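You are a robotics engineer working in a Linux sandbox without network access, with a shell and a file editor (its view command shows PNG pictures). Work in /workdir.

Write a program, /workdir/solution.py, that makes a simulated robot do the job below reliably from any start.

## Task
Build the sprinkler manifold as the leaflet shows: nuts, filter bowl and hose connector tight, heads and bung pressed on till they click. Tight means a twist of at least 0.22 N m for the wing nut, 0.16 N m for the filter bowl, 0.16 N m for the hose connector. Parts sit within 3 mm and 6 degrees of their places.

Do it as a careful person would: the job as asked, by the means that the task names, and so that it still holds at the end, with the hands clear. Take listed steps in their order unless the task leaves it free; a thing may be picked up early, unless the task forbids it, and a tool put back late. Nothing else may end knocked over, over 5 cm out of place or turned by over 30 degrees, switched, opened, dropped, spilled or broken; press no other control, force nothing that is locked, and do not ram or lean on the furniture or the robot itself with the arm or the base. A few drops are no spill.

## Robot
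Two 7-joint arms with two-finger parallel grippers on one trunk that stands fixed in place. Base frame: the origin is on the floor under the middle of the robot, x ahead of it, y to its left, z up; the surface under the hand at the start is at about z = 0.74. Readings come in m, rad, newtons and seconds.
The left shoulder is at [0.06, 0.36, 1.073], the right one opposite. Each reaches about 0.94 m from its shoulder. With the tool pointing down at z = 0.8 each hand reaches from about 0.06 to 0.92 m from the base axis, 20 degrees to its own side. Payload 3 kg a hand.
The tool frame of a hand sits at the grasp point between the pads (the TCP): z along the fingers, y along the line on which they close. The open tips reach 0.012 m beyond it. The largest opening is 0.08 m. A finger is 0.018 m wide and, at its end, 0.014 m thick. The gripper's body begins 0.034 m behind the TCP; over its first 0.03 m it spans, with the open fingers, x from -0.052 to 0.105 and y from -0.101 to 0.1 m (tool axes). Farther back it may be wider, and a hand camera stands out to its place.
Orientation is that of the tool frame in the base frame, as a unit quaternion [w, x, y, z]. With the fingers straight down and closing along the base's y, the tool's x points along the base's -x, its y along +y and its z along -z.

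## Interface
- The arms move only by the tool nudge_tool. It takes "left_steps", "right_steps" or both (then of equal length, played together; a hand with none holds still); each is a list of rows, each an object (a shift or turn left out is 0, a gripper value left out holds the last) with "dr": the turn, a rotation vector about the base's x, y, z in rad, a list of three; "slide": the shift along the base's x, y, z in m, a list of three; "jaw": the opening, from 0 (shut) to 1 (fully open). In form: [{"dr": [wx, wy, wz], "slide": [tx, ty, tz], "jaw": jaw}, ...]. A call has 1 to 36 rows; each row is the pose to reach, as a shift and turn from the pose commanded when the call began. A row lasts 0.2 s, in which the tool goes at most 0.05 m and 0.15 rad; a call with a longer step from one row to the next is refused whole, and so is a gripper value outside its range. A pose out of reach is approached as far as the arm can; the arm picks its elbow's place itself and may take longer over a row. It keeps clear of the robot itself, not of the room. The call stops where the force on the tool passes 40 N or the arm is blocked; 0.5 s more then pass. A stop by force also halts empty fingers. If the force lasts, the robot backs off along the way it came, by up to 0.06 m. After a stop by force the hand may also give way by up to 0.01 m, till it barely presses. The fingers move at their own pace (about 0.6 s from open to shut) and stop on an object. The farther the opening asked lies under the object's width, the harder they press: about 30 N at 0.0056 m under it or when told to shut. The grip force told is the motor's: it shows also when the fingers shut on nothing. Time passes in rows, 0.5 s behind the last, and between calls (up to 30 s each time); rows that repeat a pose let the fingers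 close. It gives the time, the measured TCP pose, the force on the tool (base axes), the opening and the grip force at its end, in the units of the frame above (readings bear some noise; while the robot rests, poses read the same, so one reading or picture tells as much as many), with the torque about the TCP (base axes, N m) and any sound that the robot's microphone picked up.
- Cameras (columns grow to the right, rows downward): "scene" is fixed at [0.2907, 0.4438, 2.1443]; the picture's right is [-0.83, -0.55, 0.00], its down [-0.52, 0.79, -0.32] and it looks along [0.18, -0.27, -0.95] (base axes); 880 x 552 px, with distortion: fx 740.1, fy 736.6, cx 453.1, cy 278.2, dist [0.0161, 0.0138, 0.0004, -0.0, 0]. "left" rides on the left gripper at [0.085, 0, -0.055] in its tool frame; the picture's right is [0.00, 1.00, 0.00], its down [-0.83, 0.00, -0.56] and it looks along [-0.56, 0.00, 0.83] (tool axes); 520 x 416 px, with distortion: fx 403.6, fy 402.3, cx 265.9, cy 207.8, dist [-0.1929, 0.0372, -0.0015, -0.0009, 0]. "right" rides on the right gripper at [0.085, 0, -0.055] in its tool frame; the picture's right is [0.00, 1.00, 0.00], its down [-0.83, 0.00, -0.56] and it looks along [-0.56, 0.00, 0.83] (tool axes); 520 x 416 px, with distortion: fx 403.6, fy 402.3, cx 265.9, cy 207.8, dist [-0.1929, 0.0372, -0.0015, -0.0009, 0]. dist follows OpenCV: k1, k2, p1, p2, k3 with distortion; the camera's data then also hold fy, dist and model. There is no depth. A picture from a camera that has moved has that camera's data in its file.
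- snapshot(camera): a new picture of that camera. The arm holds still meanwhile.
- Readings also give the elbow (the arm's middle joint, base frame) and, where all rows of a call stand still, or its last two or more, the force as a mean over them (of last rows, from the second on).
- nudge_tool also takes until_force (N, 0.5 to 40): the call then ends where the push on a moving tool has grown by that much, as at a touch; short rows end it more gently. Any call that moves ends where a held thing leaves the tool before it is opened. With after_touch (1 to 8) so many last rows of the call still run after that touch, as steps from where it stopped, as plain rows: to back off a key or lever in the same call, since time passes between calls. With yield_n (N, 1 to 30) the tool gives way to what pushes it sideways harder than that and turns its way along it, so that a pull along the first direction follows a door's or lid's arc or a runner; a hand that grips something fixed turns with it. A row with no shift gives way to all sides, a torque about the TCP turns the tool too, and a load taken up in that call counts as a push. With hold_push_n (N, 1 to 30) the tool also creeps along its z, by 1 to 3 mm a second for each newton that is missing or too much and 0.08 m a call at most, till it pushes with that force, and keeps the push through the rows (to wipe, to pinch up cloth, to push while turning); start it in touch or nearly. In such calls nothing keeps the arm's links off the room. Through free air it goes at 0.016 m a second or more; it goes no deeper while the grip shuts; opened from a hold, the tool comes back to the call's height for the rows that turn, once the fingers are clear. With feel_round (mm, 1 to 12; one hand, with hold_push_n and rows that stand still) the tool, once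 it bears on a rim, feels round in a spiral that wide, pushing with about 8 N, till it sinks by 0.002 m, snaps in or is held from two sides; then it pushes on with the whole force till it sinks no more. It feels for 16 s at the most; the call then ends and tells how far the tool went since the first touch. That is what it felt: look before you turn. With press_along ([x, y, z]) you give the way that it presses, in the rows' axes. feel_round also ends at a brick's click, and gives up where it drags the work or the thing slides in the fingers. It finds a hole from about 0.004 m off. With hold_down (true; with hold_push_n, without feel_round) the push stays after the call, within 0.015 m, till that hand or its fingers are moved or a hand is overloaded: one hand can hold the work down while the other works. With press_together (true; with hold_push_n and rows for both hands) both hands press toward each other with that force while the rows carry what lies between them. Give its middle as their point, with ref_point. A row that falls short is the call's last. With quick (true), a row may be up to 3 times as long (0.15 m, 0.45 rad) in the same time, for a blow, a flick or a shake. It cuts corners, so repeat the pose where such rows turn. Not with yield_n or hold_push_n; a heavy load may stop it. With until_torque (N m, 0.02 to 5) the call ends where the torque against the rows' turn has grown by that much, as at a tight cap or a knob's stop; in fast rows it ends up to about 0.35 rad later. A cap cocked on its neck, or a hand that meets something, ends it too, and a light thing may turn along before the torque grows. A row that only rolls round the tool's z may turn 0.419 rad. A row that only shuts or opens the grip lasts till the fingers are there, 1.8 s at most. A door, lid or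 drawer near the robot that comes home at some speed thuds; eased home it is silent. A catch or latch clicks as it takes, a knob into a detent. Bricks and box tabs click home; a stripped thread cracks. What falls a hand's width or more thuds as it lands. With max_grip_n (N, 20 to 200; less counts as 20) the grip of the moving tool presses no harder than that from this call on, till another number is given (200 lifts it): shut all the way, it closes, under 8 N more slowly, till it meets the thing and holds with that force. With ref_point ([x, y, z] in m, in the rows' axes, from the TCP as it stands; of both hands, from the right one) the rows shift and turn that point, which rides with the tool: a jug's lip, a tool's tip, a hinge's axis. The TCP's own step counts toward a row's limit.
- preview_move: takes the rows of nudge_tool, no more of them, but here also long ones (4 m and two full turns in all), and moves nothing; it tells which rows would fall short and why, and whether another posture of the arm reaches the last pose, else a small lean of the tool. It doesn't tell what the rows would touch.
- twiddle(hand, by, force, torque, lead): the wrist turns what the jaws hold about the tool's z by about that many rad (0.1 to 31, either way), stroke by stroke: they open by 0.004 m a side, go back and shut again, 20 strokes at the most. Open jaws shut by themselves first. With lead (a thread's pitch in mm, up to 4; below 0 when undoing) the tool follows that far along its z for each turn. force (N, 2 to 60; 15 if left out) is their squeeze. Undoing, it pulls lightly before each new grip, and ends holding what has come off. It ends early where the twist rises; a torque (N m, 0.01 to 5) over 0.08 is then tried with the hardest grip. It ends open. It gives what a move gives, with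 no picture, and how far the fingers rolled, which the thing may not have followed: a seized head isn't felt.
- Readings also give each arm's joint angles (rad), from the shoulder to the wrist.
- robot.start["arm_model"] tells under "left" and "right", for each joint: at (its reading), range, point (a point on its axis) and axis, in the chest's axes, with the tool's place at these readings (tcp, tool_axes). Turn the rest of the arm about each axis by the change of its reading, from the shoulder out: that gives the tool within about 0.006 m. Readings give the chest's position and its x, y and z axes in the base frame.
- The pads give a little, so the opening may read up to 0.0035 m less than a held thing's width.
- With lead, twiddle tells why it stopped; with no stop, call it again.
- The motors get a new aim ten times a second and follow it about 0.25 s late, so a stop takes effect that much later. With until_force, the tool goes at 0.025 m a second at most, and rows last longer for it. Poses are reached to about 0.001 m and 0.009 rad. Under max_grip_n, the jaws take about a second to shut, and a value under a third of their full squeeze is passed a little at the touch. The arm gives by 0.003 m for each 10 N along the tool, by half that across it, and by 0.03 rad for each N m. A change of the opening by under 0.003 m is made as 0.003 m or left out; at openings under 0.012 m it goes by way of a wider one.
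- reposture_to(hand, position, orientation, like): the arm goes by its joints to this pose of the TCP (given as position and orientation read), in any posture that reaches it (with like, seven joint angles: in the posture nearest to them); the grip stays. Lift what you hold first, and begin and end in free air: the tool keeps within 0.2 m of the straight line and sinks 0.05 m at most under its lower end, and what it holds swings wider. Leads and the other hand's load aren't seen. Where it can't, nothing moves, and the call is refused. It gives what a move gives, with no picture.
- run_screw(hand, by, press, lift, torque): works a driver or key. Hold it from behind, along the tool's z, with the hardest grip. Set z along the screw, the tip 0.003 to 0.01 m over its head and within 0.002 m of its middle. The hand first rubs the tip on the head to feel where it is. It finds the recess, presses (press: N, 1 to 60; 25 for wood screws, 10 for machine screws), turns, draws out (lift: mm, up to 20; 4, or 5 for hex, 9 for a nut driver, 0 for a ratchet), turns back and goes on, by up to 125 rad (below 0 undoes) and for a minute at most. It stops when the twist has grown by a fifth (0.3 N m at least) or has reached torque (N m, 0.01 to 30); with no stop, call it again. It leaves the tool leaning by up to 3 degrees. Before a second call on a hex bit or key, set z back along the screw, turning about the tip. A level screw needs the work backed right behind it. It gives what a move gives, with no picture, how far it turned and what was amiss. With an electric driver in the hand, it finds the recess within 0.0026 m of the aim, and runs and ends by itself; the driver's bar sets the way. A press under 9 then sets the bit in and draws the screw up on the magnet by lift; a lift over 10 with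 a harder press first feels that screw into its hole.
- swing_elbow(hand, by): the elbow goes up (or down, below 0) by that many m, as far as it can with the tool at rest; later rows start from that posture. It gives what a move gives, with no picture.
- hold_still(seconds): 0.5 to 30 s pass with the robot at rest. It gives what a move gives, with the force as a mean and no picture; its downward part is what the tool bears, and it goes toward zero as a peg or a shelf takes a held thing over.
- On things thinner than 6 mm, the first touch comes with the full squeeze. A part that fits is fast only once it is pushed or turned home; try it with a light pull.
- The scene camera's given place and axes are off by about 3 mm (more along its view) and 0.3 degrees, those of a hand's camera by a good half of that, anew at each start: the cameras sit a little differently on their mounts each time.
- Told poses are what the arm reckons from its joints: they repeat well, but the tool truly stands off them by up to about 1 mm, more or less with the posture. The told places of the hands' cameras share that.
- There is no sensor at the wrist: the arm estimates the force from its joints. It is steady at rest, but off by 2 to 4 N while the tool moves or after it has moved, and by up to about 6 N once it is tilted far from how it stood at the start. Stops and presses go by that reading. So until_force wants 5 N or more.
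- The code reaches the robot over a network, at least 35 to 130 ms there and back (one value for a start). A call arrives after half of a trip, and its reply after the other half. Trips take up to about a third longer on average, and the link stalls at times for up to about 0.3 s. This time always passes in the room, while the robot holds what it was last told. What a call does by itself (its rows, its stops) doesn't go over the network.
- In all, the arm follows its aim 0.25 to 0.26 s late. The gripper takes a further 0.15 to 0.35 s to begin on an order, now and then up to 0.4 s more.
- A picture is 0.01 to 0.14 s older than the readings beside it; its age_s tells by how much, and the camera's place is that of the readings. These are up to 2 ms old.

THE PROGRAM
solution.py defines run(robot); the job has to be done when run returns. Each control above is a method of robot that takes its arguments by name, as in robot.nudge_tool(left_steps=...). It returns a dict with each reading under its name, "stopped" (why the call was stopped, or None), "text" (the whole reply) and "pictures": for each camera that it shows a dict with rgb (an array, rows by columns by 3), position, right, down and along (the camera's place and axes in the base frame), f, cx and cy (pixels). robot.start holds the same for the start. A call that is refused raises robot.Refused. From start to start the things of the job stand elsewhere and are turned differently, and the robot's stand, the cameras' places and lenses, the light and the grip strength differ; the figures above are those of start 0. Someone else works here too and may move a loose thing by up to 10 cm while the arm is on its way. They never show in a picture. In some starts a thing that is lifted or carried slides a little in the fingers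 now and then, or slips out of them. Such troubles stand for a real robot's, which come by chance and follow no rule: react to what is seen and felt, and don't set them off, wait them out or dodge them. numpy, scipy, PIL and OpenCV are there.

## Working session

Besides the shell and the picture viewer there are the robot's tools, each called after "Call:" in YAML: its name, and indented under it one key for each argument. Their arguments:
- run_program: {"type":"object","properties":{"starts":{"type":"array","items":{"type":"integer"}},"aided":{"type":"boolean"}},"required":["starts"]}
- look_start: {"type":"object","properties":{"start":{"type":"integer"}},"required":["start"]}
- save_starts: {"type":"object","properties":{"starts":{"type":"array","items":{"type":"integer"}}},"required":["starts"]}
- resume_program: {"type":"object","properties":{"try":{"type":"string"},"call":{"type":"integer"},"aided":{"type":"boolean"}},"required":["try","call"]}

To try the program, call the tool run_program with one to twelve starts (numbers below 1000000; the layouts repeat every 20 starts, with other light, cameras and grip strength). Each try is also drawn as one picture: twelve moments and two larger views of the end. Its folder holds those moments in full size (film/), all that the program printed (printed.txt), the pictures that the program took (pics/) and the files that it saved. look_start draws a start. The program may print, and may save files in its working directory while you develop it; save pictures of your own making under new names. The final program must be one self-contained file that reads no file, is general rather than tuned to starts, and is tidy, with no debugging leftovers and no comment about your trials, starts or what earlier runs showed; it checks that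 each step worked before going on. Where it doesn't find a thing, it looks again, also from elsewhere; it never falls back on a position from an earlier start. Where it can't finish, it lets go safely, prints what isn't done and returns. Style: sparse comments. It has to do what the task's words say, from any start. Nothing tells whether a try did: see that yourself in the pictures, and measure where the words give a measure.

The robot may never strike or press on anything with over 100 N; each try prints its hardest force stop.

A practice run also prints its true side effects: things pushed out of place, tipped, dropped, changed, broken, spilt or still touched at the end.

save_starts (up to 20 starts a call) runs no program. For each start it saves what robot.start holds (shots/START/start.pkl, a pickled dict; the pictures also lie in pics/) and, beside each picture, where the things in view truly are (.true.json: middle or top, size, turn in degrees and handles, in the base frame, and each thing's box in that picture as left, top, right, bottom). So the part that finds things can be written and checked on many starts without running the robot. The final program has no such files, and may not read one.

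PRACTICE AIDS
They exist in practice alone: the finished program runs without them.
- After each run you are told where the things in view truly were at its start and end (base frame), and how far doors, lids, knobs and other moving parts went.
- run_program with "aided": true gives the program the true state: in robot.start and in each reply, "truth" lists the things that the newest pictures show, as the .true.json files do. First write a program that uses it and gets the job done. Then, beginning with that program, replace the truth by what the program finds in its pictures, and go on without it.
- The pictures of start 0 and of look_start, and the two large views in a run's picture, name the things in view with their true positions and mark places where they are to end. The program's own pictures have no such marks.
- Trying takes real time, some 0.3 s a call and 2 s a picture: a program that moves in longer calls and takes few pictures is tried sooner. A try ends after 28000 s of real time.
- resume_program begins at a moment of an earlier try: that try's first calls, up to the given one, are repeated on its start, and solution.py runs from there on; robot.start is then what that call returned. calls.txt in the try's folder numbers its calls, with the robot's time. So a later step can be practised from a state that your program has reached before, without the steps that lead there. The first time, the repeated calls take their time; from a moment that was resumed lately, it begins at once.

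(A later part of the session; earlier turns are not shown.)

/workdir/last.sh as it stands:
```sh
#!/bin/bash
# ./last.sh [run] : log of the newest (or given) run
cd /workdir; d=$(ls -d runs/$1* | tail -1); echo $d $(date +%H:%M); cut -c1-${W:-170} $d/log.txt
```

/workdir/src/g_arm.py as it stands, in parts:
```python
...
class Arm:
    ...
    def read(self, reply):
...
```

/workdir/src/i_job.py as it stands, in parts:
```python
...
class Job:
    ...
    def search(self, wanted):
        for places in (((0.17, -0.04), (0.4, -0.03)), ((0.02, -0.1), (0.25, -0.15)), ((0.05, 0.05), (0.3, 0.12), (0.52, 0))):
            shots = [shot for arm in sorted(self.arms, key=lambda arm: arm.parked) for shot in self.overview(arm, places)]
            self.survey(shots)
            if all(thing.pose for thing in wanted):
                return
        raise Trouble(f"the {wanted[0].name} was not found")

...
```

Call:
run_program:
  starts: [60,70,74,72,61,64,77,65,69,71,80,75]

```text
start 60: the program ran to its end; ended at 804 s after 380 calls; force stops 0; side effects: none; picture: runs/038_start60/film.png
truly, at the start (base frame, m): manifold pipe middle [0.53, 0.013, 0.775], turned -96.0 degrees; rubber grommet middle [0.487, -0.171, 0.763], turned 161.0 degrees; long riser middle [0.679, -0.299, 0.818], turned -96.0 degrees; rubber grommet middle [0.53, -0.241, 0.763], turned -159.0 degrees; short riser middle [0.745, -0.403, 0.762], turned 50.0 degrees; rubber grommet middle [0.451, -0.335, 0.763], turned -150.0 degrees; medium riser middle [0.686, -0.24, 0.808], turned -96.0 degrees; filter screen middle [0.518, 0.237, 0.779], turned 4.0 degrees; wing nut middle [0.564, 0.304, 0.759], turned -125.0 degrees; wing nut middle [0.555, 0.368, 0.759], turned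 -53.0 degrees; red sprinkler head middle [0.598, -0.25, 0.765], turned -165.0 degrees; green sprinkler head middle [0.541, -0.177, 0.765], turned 154.0 degrees; blue sprinkler head middle [0.584, -0.091, 0.765], turned -14.0 degrees; filter bowl middle [0.687, 0.37, 0.773], turned -179.0 degrees; hose connector middle [0.754, 0.351, 0.768], turned 78.0 degrees; flushing bung middle [0.842, 0.353, 0.765], turned 54.0 degrees
truly, at the end (base frame, m): manifold pipe middle [0.664, -0.002, 0.8], turned -97.0 degrees; long riser middle [0.679, -0.299, 0.818], turned -96.0 degrees; short riser middle [0.745, -0.403, 0.762], turned 50.0 degrees; medium riser middle [0.686, -0.24, 0.808], turned -96.0 degrees; filter screen middle [0.518, 0.237, 0.779], turned 4.0 degrees; wing nut middle [0.635, -0.044, 0.792], turned -117.0 degrees; red sprinkler head middle [0.598, -0.25, 0.765], turned -165.0 degrees; green sprinkler head middle [0.541, -0.177, 0.765], turned 154.0 degrees; blue sprinkler head middle [0.584, -0.091, 0.765], turned -14.0 degrees; filter bowl middle [0.687, 0.37, 0.773], turned -179.0 degrees; hose connector middle [0.754, 0.351, 0.768], turned 78.0 degrees; flushing bung middle [0.842, 0.353, 0.765], turned 54.0 degrees; mounting slab middle [0.676, -0.002, 0.775], turned -96.0 degrees; manifold work board middle [0.766, -0.012, 0.746], turned -96.0 degrees
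the right arm was stopped: stopped in row 3 (right hand): the held thing left the tool; the commanded pose is now the measured one
the right arm was stopped: stopped in row 4 (right hand): the held thing left the tool; the commanded pose is now the measured one
the right arm was stopped: stopped in row 4 (right hand): the held thing left the tool; the commanded pose is now the measured one
the right arm was stopped: stopped in row 4 (right hand): the held thing left the tool; the commanded pose is now the measured one
the right arm was stopped: stopped in row 4 (right hand): the held thing left the tool; the commanded pose is now the measured one
the right arm was stopped: stopped in row 4 (right hand): the held thing left the tool; the commanded pose is now the measured one

start 70: the program ran to its end; ended at 837 s after 410 calls; force stops 0; side effects: herb line bowl is still touched; picture: runs/038_start70/film.png
truly, at the start (base frame, m): manifold pipe middle [0.536, 0.023, 0.775], turned -96.0 degrees; rubber grommet middle [0.611, -0.268, 0.763], turned 105.0 degrees; long riser middle [0.689, -0.288, 0.818], turned -96.0 degrees; rubber grommet middle [0.623, -0.324, 0.763], turned -95.0 degrees; short riser middle [0.585, -0.196, 0.792], turned 116.0 degrees; rubber grommet middle [0.565, -0.343, 0.763], turned 114.0 degrees; medium riser middle [0.695, -0.228, 0.808], turned -96.0 degrees; filter screen middle [0.614, 0.364, 0.779], turned -102.0 degrees; wing nut middle [0.735, 0.391, 0.759], turned 41.0 degrees; wing nut middle [0.539, 0.392, 0.759], turned -176.0 degrees; red sprinkler head middle [0.484, -0.392, 0.765], turned -106.0 degrees; green sprinkler head middle [0.483, -0.319, 0.765], turned -142.0 degrees; blue sprinkler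 head middle [0.684, -0.431, 0.765], turned -46.0 degrees; filter bowl middle [0.71, 0.246, 0.773], turned 28.0 degrees; hose connector middle [0.611, 0.272, 0.768], turned 121.0 degrees; flushing bung middle [0.725, 0.334, 0.765], turned -95.0 degrees
truly, at the end (base frame, m): manifold pipe middle [0.67, 0.009, 0.8], turned -96.0 degrees; rubber grommet middle [0.611, -0.268, 0.763], turned 105.0 degrees; rubber grommet middle [0.623, -0.324, 0.763], turned -95.0 degrees; short riser middle [0.585, -0.196, 0.792], turned 116.0 degrees; rubber grommet middle [0.565, -0.343, 0.763], turned 114.0 degrees; filter screen middle [0.691, 0.089, 0.84], turned -132.0 degrees; wing nut middle [0.642, -0.033, 0.798], turned 75.0 degrees; wing nut middle [0.651, 0.058, 0.792], turned -133.0 degrees; red sprinkler head middle [0.484, -0.392, 0.765], turned -106.0 degrees; green sprinkler head middle [0.483, -0.319, 0.765], turned -142.0 degrees; filter bowl middle [0.691, 0.089, 0.849], turned -3.0 degrees; hose connector middle [0.611, 0.272, 0.768], turned 121.0 degrees; flushing bung middle [0.725, 0.334, 0.765], turned -95.0 degrees; mounting slab middle [0.682, 0.009, 0.775], turned -96.0 degrees; manifold work board middle [0.773, 0.0, 0.746], turned -96.0 degrees; manifold leaflet middle [0.955, -0.018, 0.885], turned -96.0 degrees
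the right arm was stopped: stopped in row 3 (right hand): the held thing left the tool; the commanded pose is now the measured one
the right arm was stopped: stopped in row 3 (right hand): the held thing left the tool; the commanded pose is now the measured one
the right arm was stopped: stopped in row 4 (right hand): the held thing left the tool; the commanded pose is now the measured one
the right arm was stopped: stopped in row 3 (right hand): the held thing left the tool; the commanded pose is now the measured one
the right arm was stopped: stopped in row 3 (right hand): the held thing left the tool; the commanded pose is now the measured one
the right arm was stopped: stopped in row 3 (right hand): the held thing left the tool; the commanded pose is now the measured one
there is no room to fasten the right wing nut
there is no room to fasten the right wing nut
there is no room to fasten the right wing nut
there is no room to fasten the right wing nut
there is no room to fasten the right wing nut
there is no room to fasten the right wing nut
the filter bowl is not where it was

start 74: the program ran to its end; ended at 802 s after 386 calls; force stops 0; side effects: herb line screen is still touched; picture: runs/038_start74/film.png
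truly, at the start (base frame, m): manifold pipe middle [0.653, 0.045, 0.775], turned 87.0 degrees; rubber grommet middle [0.602, -0.326, 0.763], turned 68.0 degrees; long riser middle [0.831, -0.253, 0.818], turned -91.0 degrees; rubber grommet middle [0.658, -0.322, 0.763], turned -89.0 degrees; short riser middle [0.879, -0.382, 0.792], turned 113.0 degrees; rubber grommet middle [0.657, -0.379, 0.763], turned -60.0 degrees; medium riser middle [0.833, -0.193, 0.808], turned -91.0 degrees; filter screen middle [0.622, 0.339, 0.779], turned -46.0 degrees; wing nut middle [0.656, 0.426, 0.759], turned -3.0 degrees; wing nut middle [0.697, 0.248, 0.759], turned -79.0 degrees; red sprinkler head middle [0.688, -0.263, 0.765], turned 86.0 degrees; green sprinkler head middle [0.676, -0.193, 0.765], turned -70.0 degrees; blue sprinkler head middle [0.607, -0.163, 0.765], turned 168.0 degrees; filter bowl middle [0.65, 0.267, 0.773], turned 179.0 degrees; hose connector middle [0.813, 0.293, 0.768], turned 168.0 degrees; flushing bung middle [0.878, 0.408, 0.765], turned -51.0 degrees
truly, at the end (base frame, m): manifold pipe middle [0.789, 0.043, 0.8], turned -91.0 degrees; rubber grommet middle [0.602, -0.326, 0.763], turned 68.0 degrees; long riser middle [0.831, -0.253, 0.818], turned -91.0 degrees; rubber grommet middle [0.658, -0.322, 0.763], turned -89.0 degrees; short riser middle [0.879, -0.382, 0.792], turned 113.0 degrees; rubber grommet middle [0.657, -0.379, 0.763], turned -60.0 degrees; medium riser middle [0.833, -0.193, 0.808], turned -91.0 degrees; filter screen middle [0.804, 0.123, 0.862], turned -61.0 degrees; wing nut middle [0.768, 0.09, 0.792], turned -137.0 degrees; wing nut middle [0.766, -0.002, 0.792], turned 75.0 degrees; red sprinkler head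 middle [0.688, -0.263, 0.765], turned 86.0 degrees; green sprinkler head middle [0.676, -0.193, 0.765], turned -70.0 degrees; blue sprinkler head middle [0.607, -0.163, 0.765], turned 168.0 degrees; filter bowl middle [0.902, 0.298, 0.784], turned -150.0 degrees; hose connector middle [0.813, 0.293, 0.768], turned 168.0 degrees; flushing bung middle [0.878, 0.408, 0.765], turned -51.0 degrees
the left arm was stopped: stopped in row 3 (left hand): the held thing left the tool; the commanded pose is now the measured one
the left arm was stopped: stopped in row 2 (left hand): the held thing left the tool; the commanded pose is now the measured one
the left arm was stopped: stopped in row 3 (left hand): the held thing left the tool; the commanded pose is now the measured one
the left arm was stopped: stopped in row 4 (left hand): the held thing left the tool; the commanded pose is now the measured one
the left arm was stopped: stopped in row 4 (left hand): the held thing left the tool; the commanded pose is now the measured one
the left arm was stopped: stopped in row 4 (left hand): the held thing left the tool; the commanded pose is now the measured one

start 72: the program ran to its end; ended at 807 s after 379 calls; force stops 0; side effects: herb line screen is still touched; picture: runs/038_start72/film.png
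truly, at the start (base frame, m): manifold pipe middle [0.636, 0.039, 0.775], turned 99.0 degrees; rubber grommet middle [0.723, -0.261, 0.763], turned 155.0 degrees; long riser middle [0.835, -0.304, 0.818], turned -89.0 degrees; rubber grommet middle [0.631, -0.204, 0.763], turned -65.0 degrees; short riser middle [0.795, -0.309, 0.792], turned 106.0 degrees; rubber grommet middle [0.805, -0.454, 0.763], turned 0.0 degrees; medium riser middle [0.834, -0.244, 0.808], turned -89.0 degrees; filter screen middle [0.665, 0.266, 0.779], turned -70.0 degrees; wing nut middle [0.845, 0.398, 0.759], turned -122.0 degrees; wing nut middle [0.656, 0.344, 0.759], turned 12.0 degrees; red sprinkler head middle [0.908, -0.386, 0.765], turned 109.0 degrees; green sprinkler head middle [0.665, -0.419, 0.765], turned -64.0 degrees; blue sprinkler head middle [0.745, -0.357, 0.765], turned 75.0 degrees; filter bowl middle [0.905, 0.369, 0.773], turned -127.0 degrees; hose connector middle [0.784, 0.264, 0.768], turned -5.0 degrees; flushing bung middle [0.768, 0.347, 0.765], turned -145.0 degrees
truly, at the end (base frame, m): manifold pipe middle [0.78, -0.011, 0.8], turned -88.0 degrees; rubber grommet middle [0.723, -0.261, 0.763], turned 155.0 degrees; long riser middle [0.835, -0.304, 0.818], turned -89.0 degrees; rubber grommet middle [0.631, -0.204, 0.763], turned -65.0 degrees; short riser middle [0.795, -0.309, 0.792], turned 106.0 degrees; rubber grommet middle [0.805, -0.454, 0.763], turned 0.0 degrees; medium riser middle [0.834, -0.244, 0.808], turned -89.0 degrees; filter screen middle [0.789, 0.071, 0.854], turned -70.0 degrees; wing nut middle [0.755, 0.035, 0.792], turned -105.0 degrees; wing nut middle [0.758, -0.057, 0.792], turned 48.0 degrees; red sprinkler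 head middle [0.908, -0.386, 0.765], turned 109.0 degrees; green sprinkler head middle [0.665, -0.419, 0.765], turned -64.0 degrees; blue sprinkler head middle [0.745, -0.357, 0.765], turned 75.0 degrees; hose connector middle [0.784, 0.264, 0.768], turned 40.0 degrees; flushing bung middle [0.768, 0.347, 0.765], turned -145.0 degrees; mounting slab middle [0.792, -0.01, 0.775], turned -89.0 degrees
the right wing nut slipped out of the hand
the left arm was stopped: stopped in row 3 (left hand): the held thing left the tool; the commanded pose is now the measured one
the left arm was stopped: stopped in row 3 (left hand): the held thing left the tool; the commanded pose is now the measured one
the left arm was stopped: stopped in row 3 (left hand): the held thing left the tool; the commanded pose is now the measured one
the left arm was stopped: stopped in row 4 (left hand): the held thing left the tool; the commanded pose is now the measured one
the left arm was stopped: stopped in row 4 (left hand): the held thing left the tool; the commanded pose is now the measured one

start 61: the program ran to its end; ended at 779 s after 341 calls; force stops 0; side effects: herb line grommet1 is still touched; picture: runs/038_start61/film.png
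truly, at the start (base frame, m): manifold pipe middle [0.636, 0.055, 0.775], turned -95.0 degrees; rubber grommet middle [0.635, -0.311, 0.763], turned 27.0 degrees; long riser middle [0.794, -0.252, 0.818], turned -95.0 degrees; rubber grommet middle [0.721, -0.339, 0.763], turned 71.0 degrees; short riser middle [0.653, -0.361, 0.792], turned -56.0 degrees; rubber grommet middle [0.589, -0.358, 0.763], turned -22.0 degrees; medium riser middle [0.798, -0.193, 0.808], turned -95.0 degrees; filter screen middle [0.698, 0.373, 0.779], turned -52.0 degrees; wing nut middle [0.708, 0.322, 0.759], turned 70.0 degrees; wing nut middle [0.852, 0.427, 0.759], turned 63.0 degrees; red sprinkler head middle [0.571, -0.157, 0.765], turned 77.0 degrees; green sprinkler head middle [0.571, -0.235, 0.765], turned 148.0 degrees; blue sprinkler head middle [0.569, -0.294, 0.765], turned 141.0 degrees; filter bowl middle [0.811, 0.358, 0.773], turned -37.0 degrees; hose connector middle [0.788, 0.299, 0.768], turned -2.0 degrees; flushing bung middle [0.634, 0.248, 0.765], turned 3.0 degrees
truly, at the end (base frame, m): manifold pipe middle [0.77, 0.045, 0.8], turned -96.0 degrees; rubber grommet middle [0.635, -0.311, 0.763], turned 27.0 degrees; rubber grommet middle [0.772, -0.041, 0.865], turned -58.0 degrees; short riser middle [0.653, -0.361, 0.792], turned -56.0 degrees; rubber grommet middle [0.654, -0.004, 0.763], turned -50.0 degrees; wing nut middle [0.708, 0.322, 0.759], turned 70.0 degrees; wing nut middle [0.852, 0.427, 0.759], turned 63.0 degrees; red sprinkler head middle [0.571, -0.157, 0.765], turned 77.0 degrees; green sprinkler head middle [0.571, -0.235, 0.765], turned 148.0 degrees; blue sprinkler head middle [0.569, -0.294, 0.765], turned 141.0 degrees;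 filter bowl middle [0.791, 0.124, 0.845], turned -46.0 degrees; hose connector middle [0.796, 0.182, 0.833], turned 134.0 degrees; flushing bung middle [0.769, -0.095, 0.822], turned -118.0 degrees; mounting slab middle [0.783, 0.044, 0.775], turned -95.0 degrees; manifold work board middle [0.872, 0.037, 0.746], turned -95.0 degrees; manifold leaflet middle [1.056, 0.022, 0.885], turned -95.0 degrees
the hose connector is not where it was
the hose connector is not where it was
the right arm was stopped: it fell short
the right arm was stopped: it fell short

start 64: the program ran to its end; ended at 763 s after 343 calls; force stops 0; side effects: herb line grommet1 is still touched; picture: runs/038_start64/film.png
truly, at the start (base frame, m): manifold pipe middle [0.648, 0.117, 0.775], turned -89.0 degrees; rubber grommet middle [0.655, -0.217, 0.763], turned -25.0 degrees; long riser middle [0.834, -0.175, 0.818], turned -89.0 degrees; rubber grommet middle [0.683, -0.321, 0.763], turned 79.0 degrees; short riser middle [0.784, -0.086, 0.792], turned -91.0 degrees; rubber grommet middle [0.725, -0.108, 0.763], turned 90.0 degrees; medium riser middle [0.833, -0.115, 0.808], turned -89.0 degrees; filter screen middle [0.606, 0.402, 0.779], turned -73.0 degrees; wing nut middle [0.616, 0.352, 0.759], turned -15.0 degrees; wing nut middle [0.802, 0.52, 0.759], turned -68.0 degrees; red sprinkler head middle [0.629, -0.134, 0.765], turned 135.0 degrees; green sprinkler head middle [0.736, -0.219, 0.765], turned -169.0 degrees; blue sprinkler head middle [0.856, -0.293, 0.765], turned 59.0 degrees; filter bowl middle [0.9, 0.511, 0.773], turned -34.0 degrees; hose connector middle [0.66, 0.48, 0.768], turned -2.0 degrees; flushing bung middle [0.711, 0.475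, 0.765], turned -91.0 degrees
truly, at the end (base frame, m): manifold pipe middle [0.783, 0.118, 0.8], turned -89.0 degrees; rubber grommet middle [0.798, 0.029, 0.822], turned -23.0 degrees; long riser middle [0.834, -0.175, 0.818], turned -89.0 degrees; rubber grommet middle [0.795, 0.138, 0.838], turned 75.0 degrees; short riser middle [0.784, -0.086, 0.792], turned -91.0 degrees; rubber grommet middle [0.797, 0.085, 0.822], turned 61.0 degrees; medium riser middle [0.833, -0.115, 0.808], turned -89.0 degrees; wing nut middle [0.616, 0.352, 0.759], turned -15.0 degrees; wing nut middle [0.802, 0.52, 0.759], turned -68.0 degrees; red sprinkler head middle [0.629, -0.134, 0.765], turned 135.0 degrees; green sprinkler head middle [0.736, -0.219, 0.765], turned -169.0 degrees; blue sprinkler head middle [0.856, -0.293, 0.765], turned 59.0 degrees; filter bowl middle [0.794, 0.2, 0.845], turned -87.0 degrees; hose connector middle [0.793, 0.258, 0.833], turned 32.0 degrees; mounting slab middle [0.796, 0.12, 0.775], turned -89.0 degrees; manifold work board middle [0.886, 0.121, 0.746], turned -89.0 degrees

start 77: the program ran to its end; ended at 771 s after 334 calls; force stops 0; side effects: none; picture: runs/038_start77/film.png
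truly, at the start (base frame, m): manifold pipe middle [0.671, -0.072, 0.775], turned -95.0 degrees; rubber grommet middle [0.7, -0.281, 0.763], turned -119.0 degrees; long riser middle [0.825, -0.382, 0.818], turned -95.0 degrees; rubber grommet middle [0.753, -0.357, 0.763], turned 178.0 degrees; short riser middle [0.863, -0.498, 0.792], turned -27.0 degrees; rubber grommet middle [0.647, -0.357, 0.763], turned -116.0 degrees; medium riser middle [0.831, -0.322, 0.808], turned -95.0 degrees; filter screen middle [0.811, 0.12, 0.779], turned 47.0 degrees; wing nut middle [0.717, 0.141, 0.759], turned -65.0 degrees; wing nut middle [0.67, 0.157, 0.759], turned 123.0 degrees; red sprinkler head middle [0.623, -0.517, 0.765], turned 22.0 degrees; green sprinkler head middle [0.763, -0.516, 0.765], turned 148.0 degrees; blue sprinkler head middle [0.695, -0.388, 0.765], turned 74.0 degrees; filter bowl middle [0.847, 0.32, 0.773], turned 7.0 degrees; hose connector middle [0.782, 0.334, 0.768], turned -46.0 degrees; flushing bung middle [0.664, 0.246, 0.765], turned 78.0 degrees
truly, at the end (base frame, m): manifold pipe middle [0.806, -0.083, 0.8], turned -95.0 degrees; rubber grommet middle [0.7, -0.281, 0.763], turned -119.0 degrees; long riser middle [0.825, -0.382, 0.818], turned -95.0 degrees; rubber grommet middle [0.753, -0.357, 0.763], turned 178.0 degrees; short riser middle [0.863, -0.498, 0.792], turned -27.0 degrees; rubber grommet middle [0.647, -0.357, 0.763], turned -116.0 degrees; medium riser middle [0.831, -0.322, 0.808], turned -95.0 degrees; wing nut middle [0.717, 0.141, 0.759], turned -65.0 degrees; wing nut middle [0.67, 0.157, 0.759], turned 123.0 degrees; red sprinkler head middle [0.623, -0.517, 0.765], turned 22.0 degrees; green sprinkler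 head middle [0.763, -0.516, 0.765], turned 148.0 degrees; blue sprinkler head middle [0.695, -0.388, 0.765], turned 74.0 degrees; filter bowl middle [0.825, -0.003, 0.845], turned 1.0 degrees; hose connector middle [0.83, 0.054, 0.837], turned 16.0 degrees; flushing bung middle [0.807, -0.223, 0.822], turned 51.0 degrees; mounting slab middle [0.818, -0.084, 0.775], turned -95.0 degrees
the bung is not where it was
the bung is not where it was

start 65: the program ran to its end; ended at 792 s after 344 calls; force stops 0; side effects: none; picture: runs/038_start65/film.png
truly, at the start (base frame, m): manifold pipe middle [0.536, 0.035, 0.775], turned 84.0 degrees; rubber grommet middle [0.596, -0.31, 0.763], turned -24.0 degrees; long riser middle [0.721, -0.312, 0.818], turned -93.0 degrees; rubber grommet middle [0.51, -0.359, 0.763], turned -87.0 degrees; short riser middle [0.649, -0.418, 0.792], turned 97.0 degrees; rubber grommet middle [0.597, -0.432, 0.763], turned 159.0 degrees; medium riser middle [0.724, -0.252, 0.808], turned -93.0 degrees; filter screen middle [0.548, 0.338, 0.779], turned 158.0 degrees; wing nut middle [0.587, 0.407, 0.759], turned 42.0 degrees; wing nut middle [0.555, 0.276, 0.759], turned 166.0 degrees; red sprinkler head middle [0.712, -0.552, 0.752], turned -11.0 degrees; green sprinkler head middle [0.562, -0.195, 0.765], turned -68.0 degrees; blue sprinkler head middle [0.523, -0.416, 0.765], turned -38.0 degrees; filter bowl middle [0.716, 0.224, 0.773], turned -13.0 degrees; hose connector middle [0.65, 0.368, 0.768], turned -1.0 degrees; flushing bung middle [0.731, 0.393, 0.765], turned 72.0 degrees
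truly, at the end (base frame, m): manifold pipe middle [0.69, -0.017, 0.8], turned -94.0 degrees; rubber grommet middle [0.596, -0.31, 0.763], turned -24.0 degrees; long riser middle [0.721, -0.312, 0.818], turned -93.0 degrees; rubber grommet middle [0.51, -0.359, 0.763], turned -87.0 degrees; short riser middle [0.649, -0.418, 0.792], turned 97.0 degrees; rubber grommet middle [0.597, -0.432, 0.763], turned 159.0 degrees; medium riser middle [0.724, -0.252, 0.808], turned -93.0 degrees; wing nut middle [0.587, 0.407, 0.759], turned 42.0 degrees; wing nut middle [0.555, 0.276, 0.759], turned 166.0 degrees; green sprinkler head middle [0.562, -0.195, 0.765], turned -68.0 degrees; blue sprinkler head middle [0.523, -0.416, 0.765], turned -38.0 degrees; filter bowl middle [0.709, 0.063, 0.845], turned 61.0 degrees; hose connector middle [0.713, 0.121, 0.833], turned 30.0 degrees; flushing bung middle [0.693, -0.156, 0.822], turned 132.0 degrees; riser block middle [0.721, -0.312, 0.764], turned -93.0 degrees; mounting slab middle [0.703, -0.016, 0.775], turned -93.0 degrees
the filter bowl is not in the grip (50.2 mm)
the filter bowl is not in the grip (49.5 mm)
the hand met something over the filter bowl

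start 69: the program ran to its end; ended at 723 s after 383 calls; force stops 2, the hardest at 103 N; side effects: herb line riser2 is still touched; picture: runs/038_start69/film.png
truly, at the start (base frame, m): manifold pipe middle [0.627, -0.019, 0.775], turned -88.0 degrees; rubber grommet middle [0.597, -0.453, 0.763], turned 142.0 degrees; long riser middle [0.819, -0.307, 0.818], turned -88.0 degrees; rubber grommet middle [0.612, -0.224, 0.763], turned -17.0 degrees; short riser middle [0.737, -0.415, 0.792], turned -128.0 degrees; rubber grommet middle [0.776, -0.476, 0.753], turned -32.0 degrees; medium riser middle [0.817, -0.247, 0.808], turned -88.0 degrees; filter screen middle [0.569, 0.274, 0.779], turned 141.0 degrees; wing nut middle [0.717, 0.259, 0.759], turned 5.0 degrees; wing nut middle [0.768, 0.252, 0.759], turned -23.0 degrees; red sprinkler head middle [0.86, -0.505, 0.753], turned 75.0 degrees; green sprinkler head middle [0.634, -0.387, 0.765], turned 17.0 degrees; blue sprinkler head middle [0.728, -0.238, 0.765], turned -21.0 degrees; filter bowl middle [0.608, 0.203, 0.773], turned 27.0 degrees; hose connector middle [0.747, 0.389, 0.768], turned 118.0 degrees; flushing bung middle [0.607, 0.354, 0.765], turned 153.0 degrees
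truly, at the end (base frame, m): manifold pipe middle [0.761, -0.016, 0.8], turned -88.0 degrees; rubber grommet middle [0.775, -0.049, 0.821], turned -163.0 degrees; long riser middle [0.819, -0.307, 0.818], turned -88.0 degrees; rubber grommet middle [0.773, 0.006, 0.821], turned 137.0 degrees; short riser middle [0.775, -0.049, 0.854], turned -102.0 degrees; rubber grommet middle [0.777, -0.104, 0.821], turned -5.0 degrees; medium riser middle [0.778, -0.104, 0.864], turned -120.0 degrees; filter screen middle [0.569, 0.274, 0.779], turned 141.0 degrees; wing nut middle [0.717, 0.259, 0.759], turned 5.0 degrees; wing nut middle [0.768, 0.252, 0.759], turned -23.0 degrees; red sprinkler head middle [0.86, -0.505, 0.753], turned 75.0 degrees; green sprinkler head middle [0.634, -0.387, 0.765], turned 17.0 degrees; blue sprinkler head middle [0.728, -0.238, 0.765], turned -21.0 degrees; filter bowl middle [0.608, 0.203, 0.773], turned 27.0 degrees; hose connector middle [0.747, 0.389, 0.768], turned 118.0 degrees; flushing bung middle [0.607, 0.354, 0.765], turned 153.0 degrees
the short riser's grommet does not sit right in the hand
the short riser's grommet is not where it was
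the short riser's grommet slipped out of the hand
the short riser's grommet does not sit right in the hand
the short riser's grommet does not sit right in the hand
the short riser's grommet does not sit right in the hand
the medium riser's grommet is not where it was
the right arm was stopped: stopped in row 31 (right hand): the force on the tool passed its limit at 43 N (the readings are from after the stop); the commanded pose is now the measured one
the right arm was stopped: stopped in row 19 (right hand): the force on the tool passed its limit at 103 N (the readings are from after the stop); the commanded pose is now the measured one
the medium riser is not right down
the medium riser is not right down

start 71: the program ran to its end; ended at 596 s after 308 calls; force stops 0; side effects: herb line riser0 is still touched; picture: runs/038_start71/film.png
truly, at the start (base frame, m): manifold pipe middle [0.648, 0.014, 0.775], turned -90.0 degrees; rubber grommet middle [0.656, -0.22, 0.763], turned -90.0 degrees; long riser middle [0.831, -0.279, 0.818], turned -90.0 degrees; rubber grommet middle [0.611, -0.253, 0.763], turned -12.0 degrees; short riser middle [0.878, -0.419, 0.792], turned 2.0 degrees; rubber grommet middle [0.74, -0.201, 0.763], turned -22.0 degrees; medium riser middle [0.831, -0.219, 0.808], turned -90.0 degrees; filter screen middle [0.598, 0.313, 0.779], turned 155.0 degrees; wing nut middle [0.698, 0.211, 0.759], turned 64.0 degrees; wing nut middle [0.709, 0.37, 0.759], turned -36.0 degrees; red sprinkler head middle [0.776, -0.353, 0.765], turned 151.0 degrees; green sprinkler head middle [0.715, -0.092, 0.765], turned 90.0 degrees; blue sprinkler head middle [0.648, -0.406, 0.765], turned 162.0 degrees; filter bowl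 middle [0.772, 0.298, 0.774], turned -93.0 degrees; hose connector middle [0.616, 0.384, 0.768], turned -178.0 degrees; flushing bung middle [0.616, 0.253, 0.765], turned -13.0 degrees
truly, at the end (base frame, m): manifold pipe middle [0.776, -0.029, 0.8], turned -90.0 degrees; rubber grommet middle [0.789, -0.062, 0.821], turned -90.0 degrees; long riser middle [0.789, -0.007, 0.874], turned -60.0 degrees; rubber grommet middle [0.788, -0.118, 0.821], turned 7.0 degrees; short riser middle [0.789, -0.062, 0.854], turned 17.0 degrees; rubber grommet middle [0.788, -0.008, 0.821], turned -38.0 degrees; medium riser middle [0.789, -0.117, 0.864], turned -120.0 degrees; filter screen middle [0.598, 0.313, 0.779], turned 155.0 degrees; wing nut middle [0.698, 0.211, 0.759], turned 64.0 degrees; wing nut middle [0.709, 0.37, 0.759], turned -36.0 degrees; red sprinkler head middle [0.776, -0.353, 0.765], turned 151.0 degrees; green sprinkler head middle [0.715, -0.092, 0.765], turned 90.0 degrees; blue sprinkler head middle [0.648, -0.406, 0.765], turned 162.0 degrees; filter bowl middle [0.772, 0.298, 0.774], turned -93.0 degrees; hose connector middle [0.616, 0.384, 0.768], turned -178.0 degrees; flushing bung middle [0.616, 0.253, 0.765], turned -13.0 degrees
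the short riser is not right down
the short riser is not right down
the short riser is not right down
the short riser is not right down
the short riser is not right down
the short riser is not right down
the medium riser is not right down
the medium riser is not right down
the medium riser is not right down
the medium riser is not right down
the medium riser is not right down
the medium riser is not right down
the long riser is not right down
the long riser is not right down

start 80: the program ran to its end; ended at 888 s after 446 calls; force stops 1, the hardest at 40 N; side effects: herb line grommet0 is still touched; picture: runs/038_start80/film.png
truly, at the start (base frame, m): manifold pipe middle [0.53, 0.013, 0.775], turned -96.0 degrees; rubber grommet middle [0.487, -0.171, 0.763], turned 161.0 degrees; long riser middle [0.679, -0.3, 0.818], turned -96.0 degrees; rubber grommet middle [0.53, -0.242, 0.763], turned -159.0 degrees; short riser middle [0.745, -0.403, 0.762], turned 50.0 degrees; rubber grommet middle [0.451, -0.335, 0.763], turned -150.0 degrees; medium riser middle [0.686, -0.24, 0.808], turned -96.0 degrees; filter screen middle [0.518, 0.237, 0.779], turned 4.0 degrees; wing nut middle [0.564, 0.304, 0.759], turned -125.0 degrees; wing nut middle [0.555, 0.368, 0.759], turned -53.0 degrees; red sprinkler head middle [0.598, -0.25, 0.765], turned -165.0 degrees; green sprinkler head middle [0.541, -0.177, 0.765], turned 154.0 degrees; blue sprinkler head middle [0.584, -0.091, 0.765], turned -14.0 degrees; filter bowl middle [0.687, 0.37, 0.773], turned -179.0 degrees; hose connector middle [0.754, 0.35, 0.768], turned 78.0 degrees; flushing bung middle [0.842, 0.352, 0.765], turned 54.0 degrees
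truly, at the end (base frame, m): manifold pipe middle [0.664, -0.002, 0.8], turned -96.0 degrees; rubber grommet middle [0.501, 0.48, 1.091], turned 0.0 degrees; long riser middle [0.679, -0.3, 0.818], turned -96.0 degrees; rubber grommet middle [0.676, -0.036, 0.828], turned -138.0 degrees; short riser middle [0.745, -0.403, 0.762], turned 50.0 degrees; rubber grommet middle [0.668, -0.095, 0.829], turned 179.0 degrees; medium riser middle [0.686, -0.24, 0.808], turned -96.0 degrees; red sprinkler head middle [0.598, -0.25, 0.765], turned -165.0 degrees; green sprinkler head middle [0.541, -0.177, 0.765], turned 154.0 degrees; blue sprinkler head middle [0.519, -0.286, 0.765], turned -90.0 degrees; flushing bung middle [0.842, 0.352, 0.765], turned 54.0 degrees; riser block middle [0.679, -0.3, 0.764], turned -96.0 degrees; manifold work board middle [0.767, -0.013, 0.746], turned -96.0 degrees; mounting slab middle [0.677, -0.003, 0.775], turned -96.0 degrees; manifold leaflet middle [0.949, -0.033, 0.885], turned -96.0 degrees
the short riser's grommet slipped out of the hand
the short riser's grommet does not sit right in the hand
the short riser's grommet does not sit right in the hand
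the short riser's grommet does not sit right in the hand
the short riser's grommet slipped out of the hand
the short riser's grommet slipped out of the hand
the medium riser's grommet is not in its place
the medium riser's grommet was not found
the medium riser's grommet is not where it was
the medium riser's grommet was not found
the medium riser's grommet is not in the grip (12.7 mm)
the medium riser's grommet is not in the grip (13.0 mm)
the long riser's grommet is not where it was
the long riser's grommet was not found
the long riser's grommet is not where it was
the long riser's grommet was not found
the long riser's grommet is not in the grip (12.7 mm)
the long riser's grommet is not in the grip (12.7 mm)

start 75: the program crashed; ended at 472 s after 219 calls; force stops 0; side effects: none; picture: runs/038_start75/film.png
truly, at the start (base frame, m): manifold pipe middle [0.649, 0.114, 0.775], turned -90.0 degrees; rubber grommet middle [0.769, -0.312, 0.763], turned -70.0 degrees; long riser middle [0.83, -0.181, 0.818], turned -90.0 degrees; rubber grommet middle [0.617, -0.309, 0.763], turned -91.0 degrees; short riser middle [0.598, -0.163, 0.792], turned 93.0 degrees; rubber grommet middle [0.843, -0.298, 0.763], turned 22.0 degrees; medium riser middle [0.83, -0.121, 0.808], turned -90.0 degrees; filter screen middle [0.722, 0.489, 0.779], turned -109.0 degrees; wing nut middle [0.718, 0.141, 0.759], turned -97.0 degrees; wing nut middle [0.649, 0.465, 0.759], turned -55.0 degrees; red sprinkler head middle [0.919, -0.275, 0.765], turned -13.0 degrees; green sprinkler head middle [0.779, -0.086, 0.765], turned 92.0 degrees; blue sprinkler head middle [0.607, -0.261, 0.765], turned 79.0 degrees; filter bowl middle [0.782, 0.481, 0.773],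 turned 19.0 degrees; hose connector middle [0.793, 0.355, 0.768], turned -41.0 degrees; flushing bung middle [0.668, 0.521, 0.765], turned 147.0 degrees
truly, at the end (base frame, m): manifold pipe middle [0.784, 0.113, 0.8], turned -91.0 degrees; rubber grommet middle [0.796, 0.079, 0.821], turned -127.0 degrees; long riser middle [0.83, -0.181, 0.818], turned -90.0 degrees; rubber grommet middle [0.796, 0.134, 0.821], turned -111.0 degrees; short riser middle [0.796, 0.078, 0.854], turned 120.0 degrees; rubber grommet middle [0.795, 0.024, 0.821], turned 111.0 degrees; medium riser middle [0.83, -0.121, 0.808], turned -90.0 degrees; filter screen middle [0.722, 0.489, 0.779], turned -109.0 degrees; wing nut middle [0.718, 0.141, 0.759], turned -97.0 degrees; wing nut middle [0.649, 0.465, 0.759], turned -55.0 degrees; red sprinkler head middle [0.919, -0.275, 0.765], turned -13.0 degrees; green sprinkler head middle [0.779, -0.086, 0.765], turned 92.0 degrees; blue sprinkler head middle [0.607, -0.261, 0.765], turned 79.0 degrees; filter bowl middle [0.782, 0.481, 0.773], turned 19.0 degrees; hose connector middle [0.793, 0.355, 0.768], turned -41.0 degrees; flushing bung middle [0.668, 0.521, 0.765], turned 147.0 degrees
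n mount
    arm = self.bring(part)
  File "solution.py", line 1643, in bring
    self.inspect(part)
    ~~~~~~~~~~~~^^^^^^
  File "solution.py", line 1464, in inspect
    shots = [self.look_at(part, ahead + side * np.array([35, 15, 60, 85]), **options) for side in (1, -1)]
             ~~~~~~~~~~~~^^^^^^^^^^^^^^^^^^^^^^^^^^^^^^^^^^^^^^^^^^^^^^^^^^^^^^^^^^^^
  File "solution.py", line 1391, in look_at
    self.travel(*view, 0.08)
    ~~~~~~~~~~~^^^^^^^^^^^^^
  File "solution.py", line 1355, in travel
    self.cross(arm, goal, opening)
    ~~~~~~~~~~^^^^^^^^^^^^^^^^^^^^
  File "solution.py", line 1362, in cross
    arm.move(*stations, jaw=opening, step=0.03 if arm.part else 0.045)
    ~~~~~~~~^^^^^^^^^^^^^^^^^^^^^^^^^^^^^^^^^^^^^^^^^^^^^^^^^^^^^^^^^^
  File "solution.py", line 1031, in move
    raise Trouble(f"the {self.side} arm was stopped: {self.stopped}")
<run_path>.Trouble: the right arm was stopped: it fell short

During handling of the above exception, another exception occurred:

Traceback (most recent call last):
  File "exp", line 14, in experiment
  File "solution.py", line 1850, in mount
    self.recover()
    ~~~~~~~~~~~~^^
  File "solution.py", line 1831, in recover
    arm.rise(0.03)
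    ~~~~~~~~^^^^^^
  File "solution.py", line 1035, in rise
    return self.move(moved(self.at, by * UP), **options)
           ~~~~~~~~~^^^^^^^^^^^^^^^^^^^^^^^^^^^^^^^^^^^^
  File "solution.py", line 1031, in move
    raise Trouble(f"the {self.side} arm was stopped: {self.stopped}")
<run_path>.Trouble: the right arm was stopped: it fell short

During handling of the above exception, another exception occurred:

Traceback (most recent call last):
  File "solution.py", line 1856, in run
    job = dev_hook(job)  #DEV
  File "solution.py", line 1951, in dev_hook
    if not experiment(job):
           ~~~~~~~~~~^^^^^
  File "exp", line 15, in experiment
  File "solution.py", line 1831, in recover
    arm.rise(0.03)
    ~~~~~~~~^^^^^^
  File "solution.py", line 1035, in rise
    return self.move(moved(self.at, by * UP), **options)
           ~~~~~~~~~^^^^^^^^^^^^^^^^^^^^^^^^^^^^^^^^^^^^
  File "solution.py", line 1031, in move
    raise Trouble(f"the {self.side} arm was stopped: {self.stopped}")
<run_path>.Trouble: the right arm was stopped: it fell short
```

```bash
cd /workdir; sort -n /tmp/mem.txt | head -1; W=135 ./last.sh 038_start60 | grep -v "wall\|^\[[0-9]*\] *$" | sed -n '11,75p'
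```

```text
2106
  push 7 21.7/22 [ 0.43 -0.23]
[47]  seen 0.65 0.87 [ 0.22 -0.28  0.48] -96.42 t 107.5
== left wing nut call 47 t 107.5 cpu 25
[50][52] inspect left wing nut [(0.79, 90, -143, [-355.0, -160.0, 7.0])]
 move left wing nut right 36/38 0/-41 4.41 False 11
[55]  hover 0.74 [0.7 1. ] [ 0.08 -0.5  -0.08]
[59]  picked 0.73 32.8 [-0.65 -0.08 -0.64]
  set down True -0.55
[66][68] inspect left wing nut [(0.77, 0, 0, [-61.0, -149.0, 9.0])]
 move left wing nut right 0/0 0/0 7.67 True 0
[70]  hover 0.75 [0.44 1.  ] [ 0.02 -0.27  0.03]
[74]  picked 0.72 32.8 [0.02 0.09 0.2 ]
[76]  hold 0.83 [0.34 0.11 0.23] 0.85 [0.67 0.11 0.02] -0.08 [0.48 0.84]
  stud 0.84 [-0.67 -0.43  0.  ]
  push 7 10.2/16 [ 0.07 -0.14]
 spin right {'lean': 10} 155.0 -55.0
[84]  seen 0.8 0.46 [ 0.2  -0.03  5.59] -0.06 t 180.0
  fork 89.94 4.95 -55.0 False -0.02 [ 0.7  0.1 -0.7]
  fork 142.0 4.35 -55.0 False -0.08 [ 1.8 -2.4  0. ]
  fork 142.0 3.95 -55.0 False -0.05 [ 1.9 -0.6  1. ]
  fork 142.0 3.65 -55.0 False 0.01 [ 1.2 -0.1 -1. ]
  fork 142.0 3.05 -55.0 False -0.24 [ 1.3 -1.9 -0.2]
  fork 142.0 2.55 -55.0 False -0.08 [ 0.7 -1.  -0.5]
  fork 142.0 1.85 -55.0 False -0.06 [ 1.7 -0.2  0.4]
  fork 142.0 1.35 -55.0 False -0.06 [-0.1 -0.3 -0.8]
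  fork 142.0 0.95 -55.0 False -0.17 [ 2.7  1.6 -0.8]
  fork 142.0 0.45 -55.0 False -0.14 [1.4 0.  0.3]
  fork 142.0 -0.15 -55.0 False -0.12 [ 1.  -2.4  0.9]
  fork 142.0 -0.65 -55.0 False -0.02 [ 2.1 -1.5  0.8]
  fork 142.0 -0.85 45.46 True -0.26 [ 1.5 -1.7  1.2]
  STOP t: 359.0
left_position: [0.4997, 0.4797, 1.0993]
left_orientation: [-0.001, 0.0, 1.0, -0.004]
left_force: [0.4, -0.5, -0.4]
left_ft_torque: [0.0, 0.13, -0.14]
left_opening: 0.0799
left_gripper_force: 0.1
left_joint angles: [0.035, -0.309, -0.279, 2.316, -0.087, 1.127, -0.194]
left_elbow: [0.0399, 0. [ 0.64  0.05  0.81 60.8  10.15 -0.97] [ 0.64  0.05  0.81 69.46  9.94 -1.12]
!! the right arm was stopped: stopped in row 3 (right hand): the held thing left the tool; the commanded pose is now the measured one c
[168] spin right {'lean': 10} 155.0 -55.0
[170]  seen 0.68 0.53 [ 0.1  -0.12 -0.19] -200.63 t 370.2
  fork 69.37 -1.02 33.85 True -0.3 [ 1.7 -2.8  1. ]
  STOP t: 379.8
left_position: [0.4997, 0.4797, 1.0993]
left_orientation: [-0.001, 0.0, 1.0, -0.003]
left_force: [0.8, 0.0, -0.8]
left_ft_torque: [0.06, 0.04, -0.08]
left_opening: 0.0799
left_gripper_force: 0.0
left_joint angles: [0.035, -0.309, -0.279, 2.316, -0.087, 1.127, -0.194]
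left_elbow: [0.0399, 0. [ 0.64  0.05  0.81 52.56 10.1  -1.28] [ 0.64  0.05  0.81 57.85  9.94 -1.12]
!! the right arm was stopped: stopped in row 4 (right hand): the held thing left the tool; the commanded pose is now the measured one c
[182] spin right {'lean': 10} 155.0 -55.0
[184]  seen 0.7 0.51 [ 0.11 -0.12 -0.09] -209.48 t 393.4
  fork 60.52 -1.26 29.3 True -0.42 [ 2.2 -0.6  1.7]
  STOP t: 403.5
left_position: [0.4997, 0.4796, 1.0993]
left_orientation: [-0.001, 0.0, 1.0, -0.003]
left_force: [1.0, -0.2, -1.3]
left_ft_torque: [0.09, 0.22, -0.17]
left_opening: 0.0799
left_gripper_force: 0.1
left_joint angles: [0.033, -0.309, -0.279, 2.316, -0.087, 1.127, -0.194]
left_elbow: [0.0399, 0 [ 0.64  0.05  0.81 47.62 10.27 -1.11] [ 0.64  0.05  0.81 53.3   9.94 -1.12]
```

```bash
cd /workdir && cat > lg.py <<'E'
"""lg.py RUN_START [from-regex [to-regex]] : compact log"""
import sys,re,os
t=open('runs/%s/log.txt'%sys.argv[1].replace('_','_start')).read()
t=re.sub(r'STOP t:.*?left_elbow[^\n]*','STOP',t,flags=re.S)
t=re.sub(r'; the commanded pose is now the measured one|\(the readings.*?\)|stopped in row|riser\'s |   wall.*\n','',t)
t=re.sub(r'(\d\.\d)\d+(?=[ \]])(?=[^\[\n]*\])',r'\1',t); t=re.sub(r'\[ +','[',t); t=re.sub(r' +',' ',t); t=t.replace('.0,',',').replace('.0]',']').replace(', ',',')
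L=t.split('\n'); a=sys.argv[2] if len(sys.argv)>2 else '.'; b=sys.argv[3] if len(sys.argv)>3 else 'ZZZ'
i=next(k for k,l in enumerate(L) if re.search(a,l)); j=next((k for k,l in enumerate(L) if k>i and re.search(b,l)),len(L))
drop=os.environ.get('X','fork .*False|STOP$|strangers|^ ?\\[-?[\\d.]+ ')
print('\n'.join(l[:int(os.environ.get('W',150))] for l in L[i:j+1] if not re.search(drop,l)))
E
for s in 70 74 72 60; do echo "#### $s"; X='fork .*False|STOP$|strangers|^ ?\[-?[\d.]+ |hover|picked|left the tool|spin|set down|survey: missing \[\] weak \[\]|hold' python3 lg.py 038_$s "== left wing" | awk '/fork/{n++; if(n>2) next} /seen/{if(n>2) next} /==/{n=0} {print}'; done
```

```text
#### 70
== left wing nut call 47 t 104.7 cpu 22
[50][52] inspect left wing nut [(0.78,90,-266,[-367,-182,7])]
 move left wing nut left -86/38 -30/-42 5.21 False 11
[65][67] inspect left wing nut [(0.7,0,-210,[-59,-150,9])]
 move left wing nut right -29/0 0/0 7.6 True 0
 stud 0.86 [-0.7 0.1 0. ]
 push 7 10.1/16 [-0. -0.2]
[84] seen 0.81 0.68 [0.2 -0.1 5.8] -180.26 t 179.4
 fork 147.0 -1.53 48.6 True 0.03 [-1.4 -1.2 0.6]
 fork 147.0 -1.53 38.58 True -0.33 [0.4 -1.7 0.4]
[172] seen 0.67 0.36 [0.1 -0.1 -0] -30.07 t 373.0
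!!FAILED left wing nut
== right wing nut call 237 t 472.5 cpu 34
[240][242] inspect right wing nut [(0.71,90,-49,[-387,12,7])]
 move right wing nut left -48/-20 -120/35 2.57 False 35
[254][256] inspect right wing nut [(0.66,0,60,[111,-148,9])]
 move right wing nut left -120/0 -15/0 7.59 True 0
 track 0.68 [1.0 1.6 0.1] -0.0
 stud 0.81 [-0.1 0.0 0. ]
 push 7 10.2/16 [0.2 -0]
!! there is no room to fasten the right wing nut call 269
[273]!! there is no room to fasten the right wing nut call 273
[276]!! there is no room to fasten the right wing nut call 276
[279]!! there is no room to fasten the right wing nut call 279
[282]!! there is no room to fasten the right wing nut call 282
[285]!! there is no room to fasten the right wing nut call 285
!!FAILED right wing nut
== filter screen call 286 t 582.4 cpu 66
[288][290] inspect filter screen [(0.79,0,0,[-347,-105,27])]
 move filter screen left 0/0 -30/0 8.0 True 0
 push 7 10.1/10 [0.5 -0.2]
[304] seen 0.73 0.76 [-0.0 -0.0 -0.1 ] -5.91 t 612.7
== filter bowl call 304 t 612.7 cpu 67
[307][309] inspect filter bowl [(0.46,90,-152,[-240,3,21]),(0.44,90,-174,[-235,60,21])]
!! the filter bowl is not where it was call 309
[323][325] inspect filter bowl [(0.82,90,-174,[-236,59,21])]
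 move filter bowl left 5/0 -5/0 3.54 False 90
[338][340] inspect filter bowl [(0.77,90,-6,[-59,-109,21])]
 move filter bowl right -5/0 174/0 3.5 False 90
[363][365] inspect filter bowl [(0.81,90,-5,[-61,-135,21])]
 move filter bowl left -5/-30 -120/52 3.74 False 8
[379][381] inspect filter bowl [(0.8,0,0,[-67,-150,32])]
 move filter bowl right 45/0 30/0 8.53 True 0
 track 0.61 [-0.4 -1.1 -0] 0.09
 push 7 0.4/10 [0.3 -0.5]
[396] seen 0.75 0.93 [0.0 0.0 5.5] -5.81 t 791.9
 screw right {'pitch': 0} 110.0 -40.0
[399]TIME 410

#### 74
== left wing nut call 46 t 105.9 cpu 23
[49][51] inspect left wing nut [(0.77,90,-92,[-380,-155,7])]
 move left wing nut left 87/10 -90/-45 3.72 False 35
[64][66] inspect left wing nut [(0.76,0,89,[-52,-152,9])]
 move left wing nut left -91/0 0/0 6.14 True 0
 stud 0.85 [-0.2 -0.2 0. ]
 push 7 9.5/16 [0.1 0]
[82] seen 0.89 0.62 [0.1 0.0 5.7] -179.93 t 177.0
 fork 57.0 -0.77 -134.03 True -0.4 [0.9 -0.5 3. ]
[168] seen 0.77 0.4 [0.0 0.1 0] -19.55 t 367.6
 fork 70.45 -1.08 30.72 True -0.27 [2.4 0.8 2.8]
[182] track 0.62 [0.9 -0.5 0.8] -0.14
 seen 0.78 0.62 [-0.0 0.1 0.1] -215.19 t 388.9
[224] track 0.64 [-1.3 1.4 -1.2] 0.16
!!FAILED left wing nut
== right wing nut call 233 t 467.5 cpu 33
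[236][238] inspect right wing nut [(0.77,90,-168,[-203,-109,7])]
[240][242] inspect filter bowl [(0.77,90,0,[-221,-157,21])]
 move filter bowl left 0/-42 30/40 4.38 False 8
[255][257] inspect right wing nut [(0.77,90,-168,[-203,-109,7])]
 move right wing nut left 11/0 -150/-55 3.31 False 35
[271][273] inspect right wing nut [(0.75,0,31,[65,-184,9])]
 move right wing nut right 30/0 0/0 7.8 True 0
 track 0.68 [0.6 -1.4 0.4] -0.24
 stud 0.89 [0.0 -0.1 0. ]
 push 7 9.5/16 [0.1 0.7]
[290] track 0.62 [0.4 1.0 0.8] 0.1
 seen 0.8 0.44 [0.0 0.0 6] -0.3 t 584.4
 fork 137.0 1.08 50.43 True -0.16 [0. 5.4 -0.6]
 fork 137.0 1.08 39.7 True -0.27 [1.2 2.5 0.7]
[374] track 0.65 [-0.7 -0.5 -0.6] 0.1
 seen 0.61 0.42 [0.0 -0.1 0.4] -195.52 t 774.5
== filter screen call 374 t 774.5 cpu 43
[377][379] inspect filter screen [(0.77,0,0,[-292,-187,27])]
 move filter screen left 0/0 -15/0 8.05 True 0
TIME 386

#### 72
== left wing nut call 46 t 103.2 cpu 19
[49][51] inspect left wing nut [(0.81,90,-212,[-406,65,7])]
 move left wing nut left -32/10 -90/-45 4.52 False 35
[64][66] inspect left wing nut [(0.76,0,89,[-110,-152,9])]
 move left wing nut left -91/0 15/0 6.83 True 0
 stud 0.89 [-0.2 -0.3 0. ]
 push 7 10.2/16 [-0.0 -0. ]
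[82] seen 0.84 0.61 [-0.0 -0.1 6] -165.31 t 178.7
 fork 142.0 -0.97 69.14 True -0.53 [-0.1 0.6 0.1]
 fork 142.0 -0.97 62.14 True -0.4 [0.2 -1. -1. ]
[166] seen 0.72 0.2 [0.1 -0.0 -0.3] -14.71 t 362.9
== right wing nut call 166 t 362.9 cpu 25
[169][171] inspect right wing nut [(0.79,90,-77,[-357,-127,7])]
 move right wing nut left 103/0 -150/-55 2.69 False 35
!! the right wing nut slipped out of the hand call 178
[191][193] inspect right wing nut [(0.76,90,-241,[-122,-149,7])]
 move right wing nut right -60/0 150/-55 3.47 False 35
[208][210] inspect right wing nut [(0.69,0,41,[-185,-184,9])]
 move right wing nut right 41/0 0/0 8.64 True 0
 stud 0.86 [-0.2 -0.0 0. ]
 push 7 9.9/16 [-0.2 -0.3]
[226] seen 0.86 0.4 [0.2 0.1 5.8] 0.02 t 497.1
 fork 37.0 0.21 -150.38 True -0.17 [1.6 0.4 1.2]
 fork 37.0 0.21 -135.71 True -0.11 [0. 1.8 0.8]
[314] seen 0.78 0.56 [0.1 0.1 0.1] -204.67 t 701.1
!!FAILED right wing nut
== filter screen call 365 t 783.0 cpu 36
[368][370] inspect filter screen [(0.75,0,0,[-279,-120,27])]
 move filter screen left -15/0 -15/0 8.15 True 0
TIME 379

#### 60
== left wing nut call 47 t 107.5 cpu 25
[50][52] inspect left wing nut [(0.79,90,-143,[-355,-160,7])]
 move left wing nut right 36/38 0/-41 4.41 False 11
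[66][68] inspect left wing nut [(0.77,0,0,[-61,-149,9])]
 move left wing nut right 0/0 0/0 7.67 True 0
 stud 0.84 [-0.6 -0.4 0. ]
 push 7 10.2/16 [0.0 -0.1]
[84] seen 0.8 0.46 [0.2 -0.0 5.5] -0.06 t 180.0
 fork 142.0 -0.85 45.46 True -0.26 [1.5 -1.7 1.2]
[170] seen 0.68 0.53 [0.1 -0.1 -0.1] -200.63 t 370.2
 fork 69.37 -1.02 33.85 True -0.3 [1.7 -2.8 1. ]
[184] seen 0.7 0.51 [0.1 -0.1 -0] -209.48 t 393.4
!!FAILED left wing nut
== right wing nut call 235 t 473.5 cpu 35
[238][241] inspect right wing nut [(0.81,90,-214,[-291,-144,7])]
 move right wing nut right 55/10 83/10 2.88 False 90
[255][257] inspect right wing nut [(0.81,90,-180,[-6,-125,7])]
 move right wing nut right 0/0 150/-55 3.4 False 35
[271][273] inspect right wing nut [(0.74,0,-229,[-65,-187,9])]
 move right wing nut right 130/0 0/0 7.2 True 0
 stud 0.84 [-0.1 -0.0 0. ]
 push 7 9.9/16 [-0.2 0]
[289] seen 0.79 0.7 [0.1 0.2 6.1] -0.02 t 596.4
 fork 37.0 0.99 -145.56 True 0.06 [-3.9 0.4 0.3]
 fork 37.0 0.99 -133.57 True -0.08 [-2. 3.4 1.2]
[373] seen 0.68 0.68 [0.3 -0. -0.4] -206.22 t 781.2
== filter screen call 373 t 781.2 cpu 43
[376][378] inspect filter screen [(0.76,0,0,[-220,-184,27])]
 move filter screen right 60/0 30/0 8.7 True 0
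TIME 380
```

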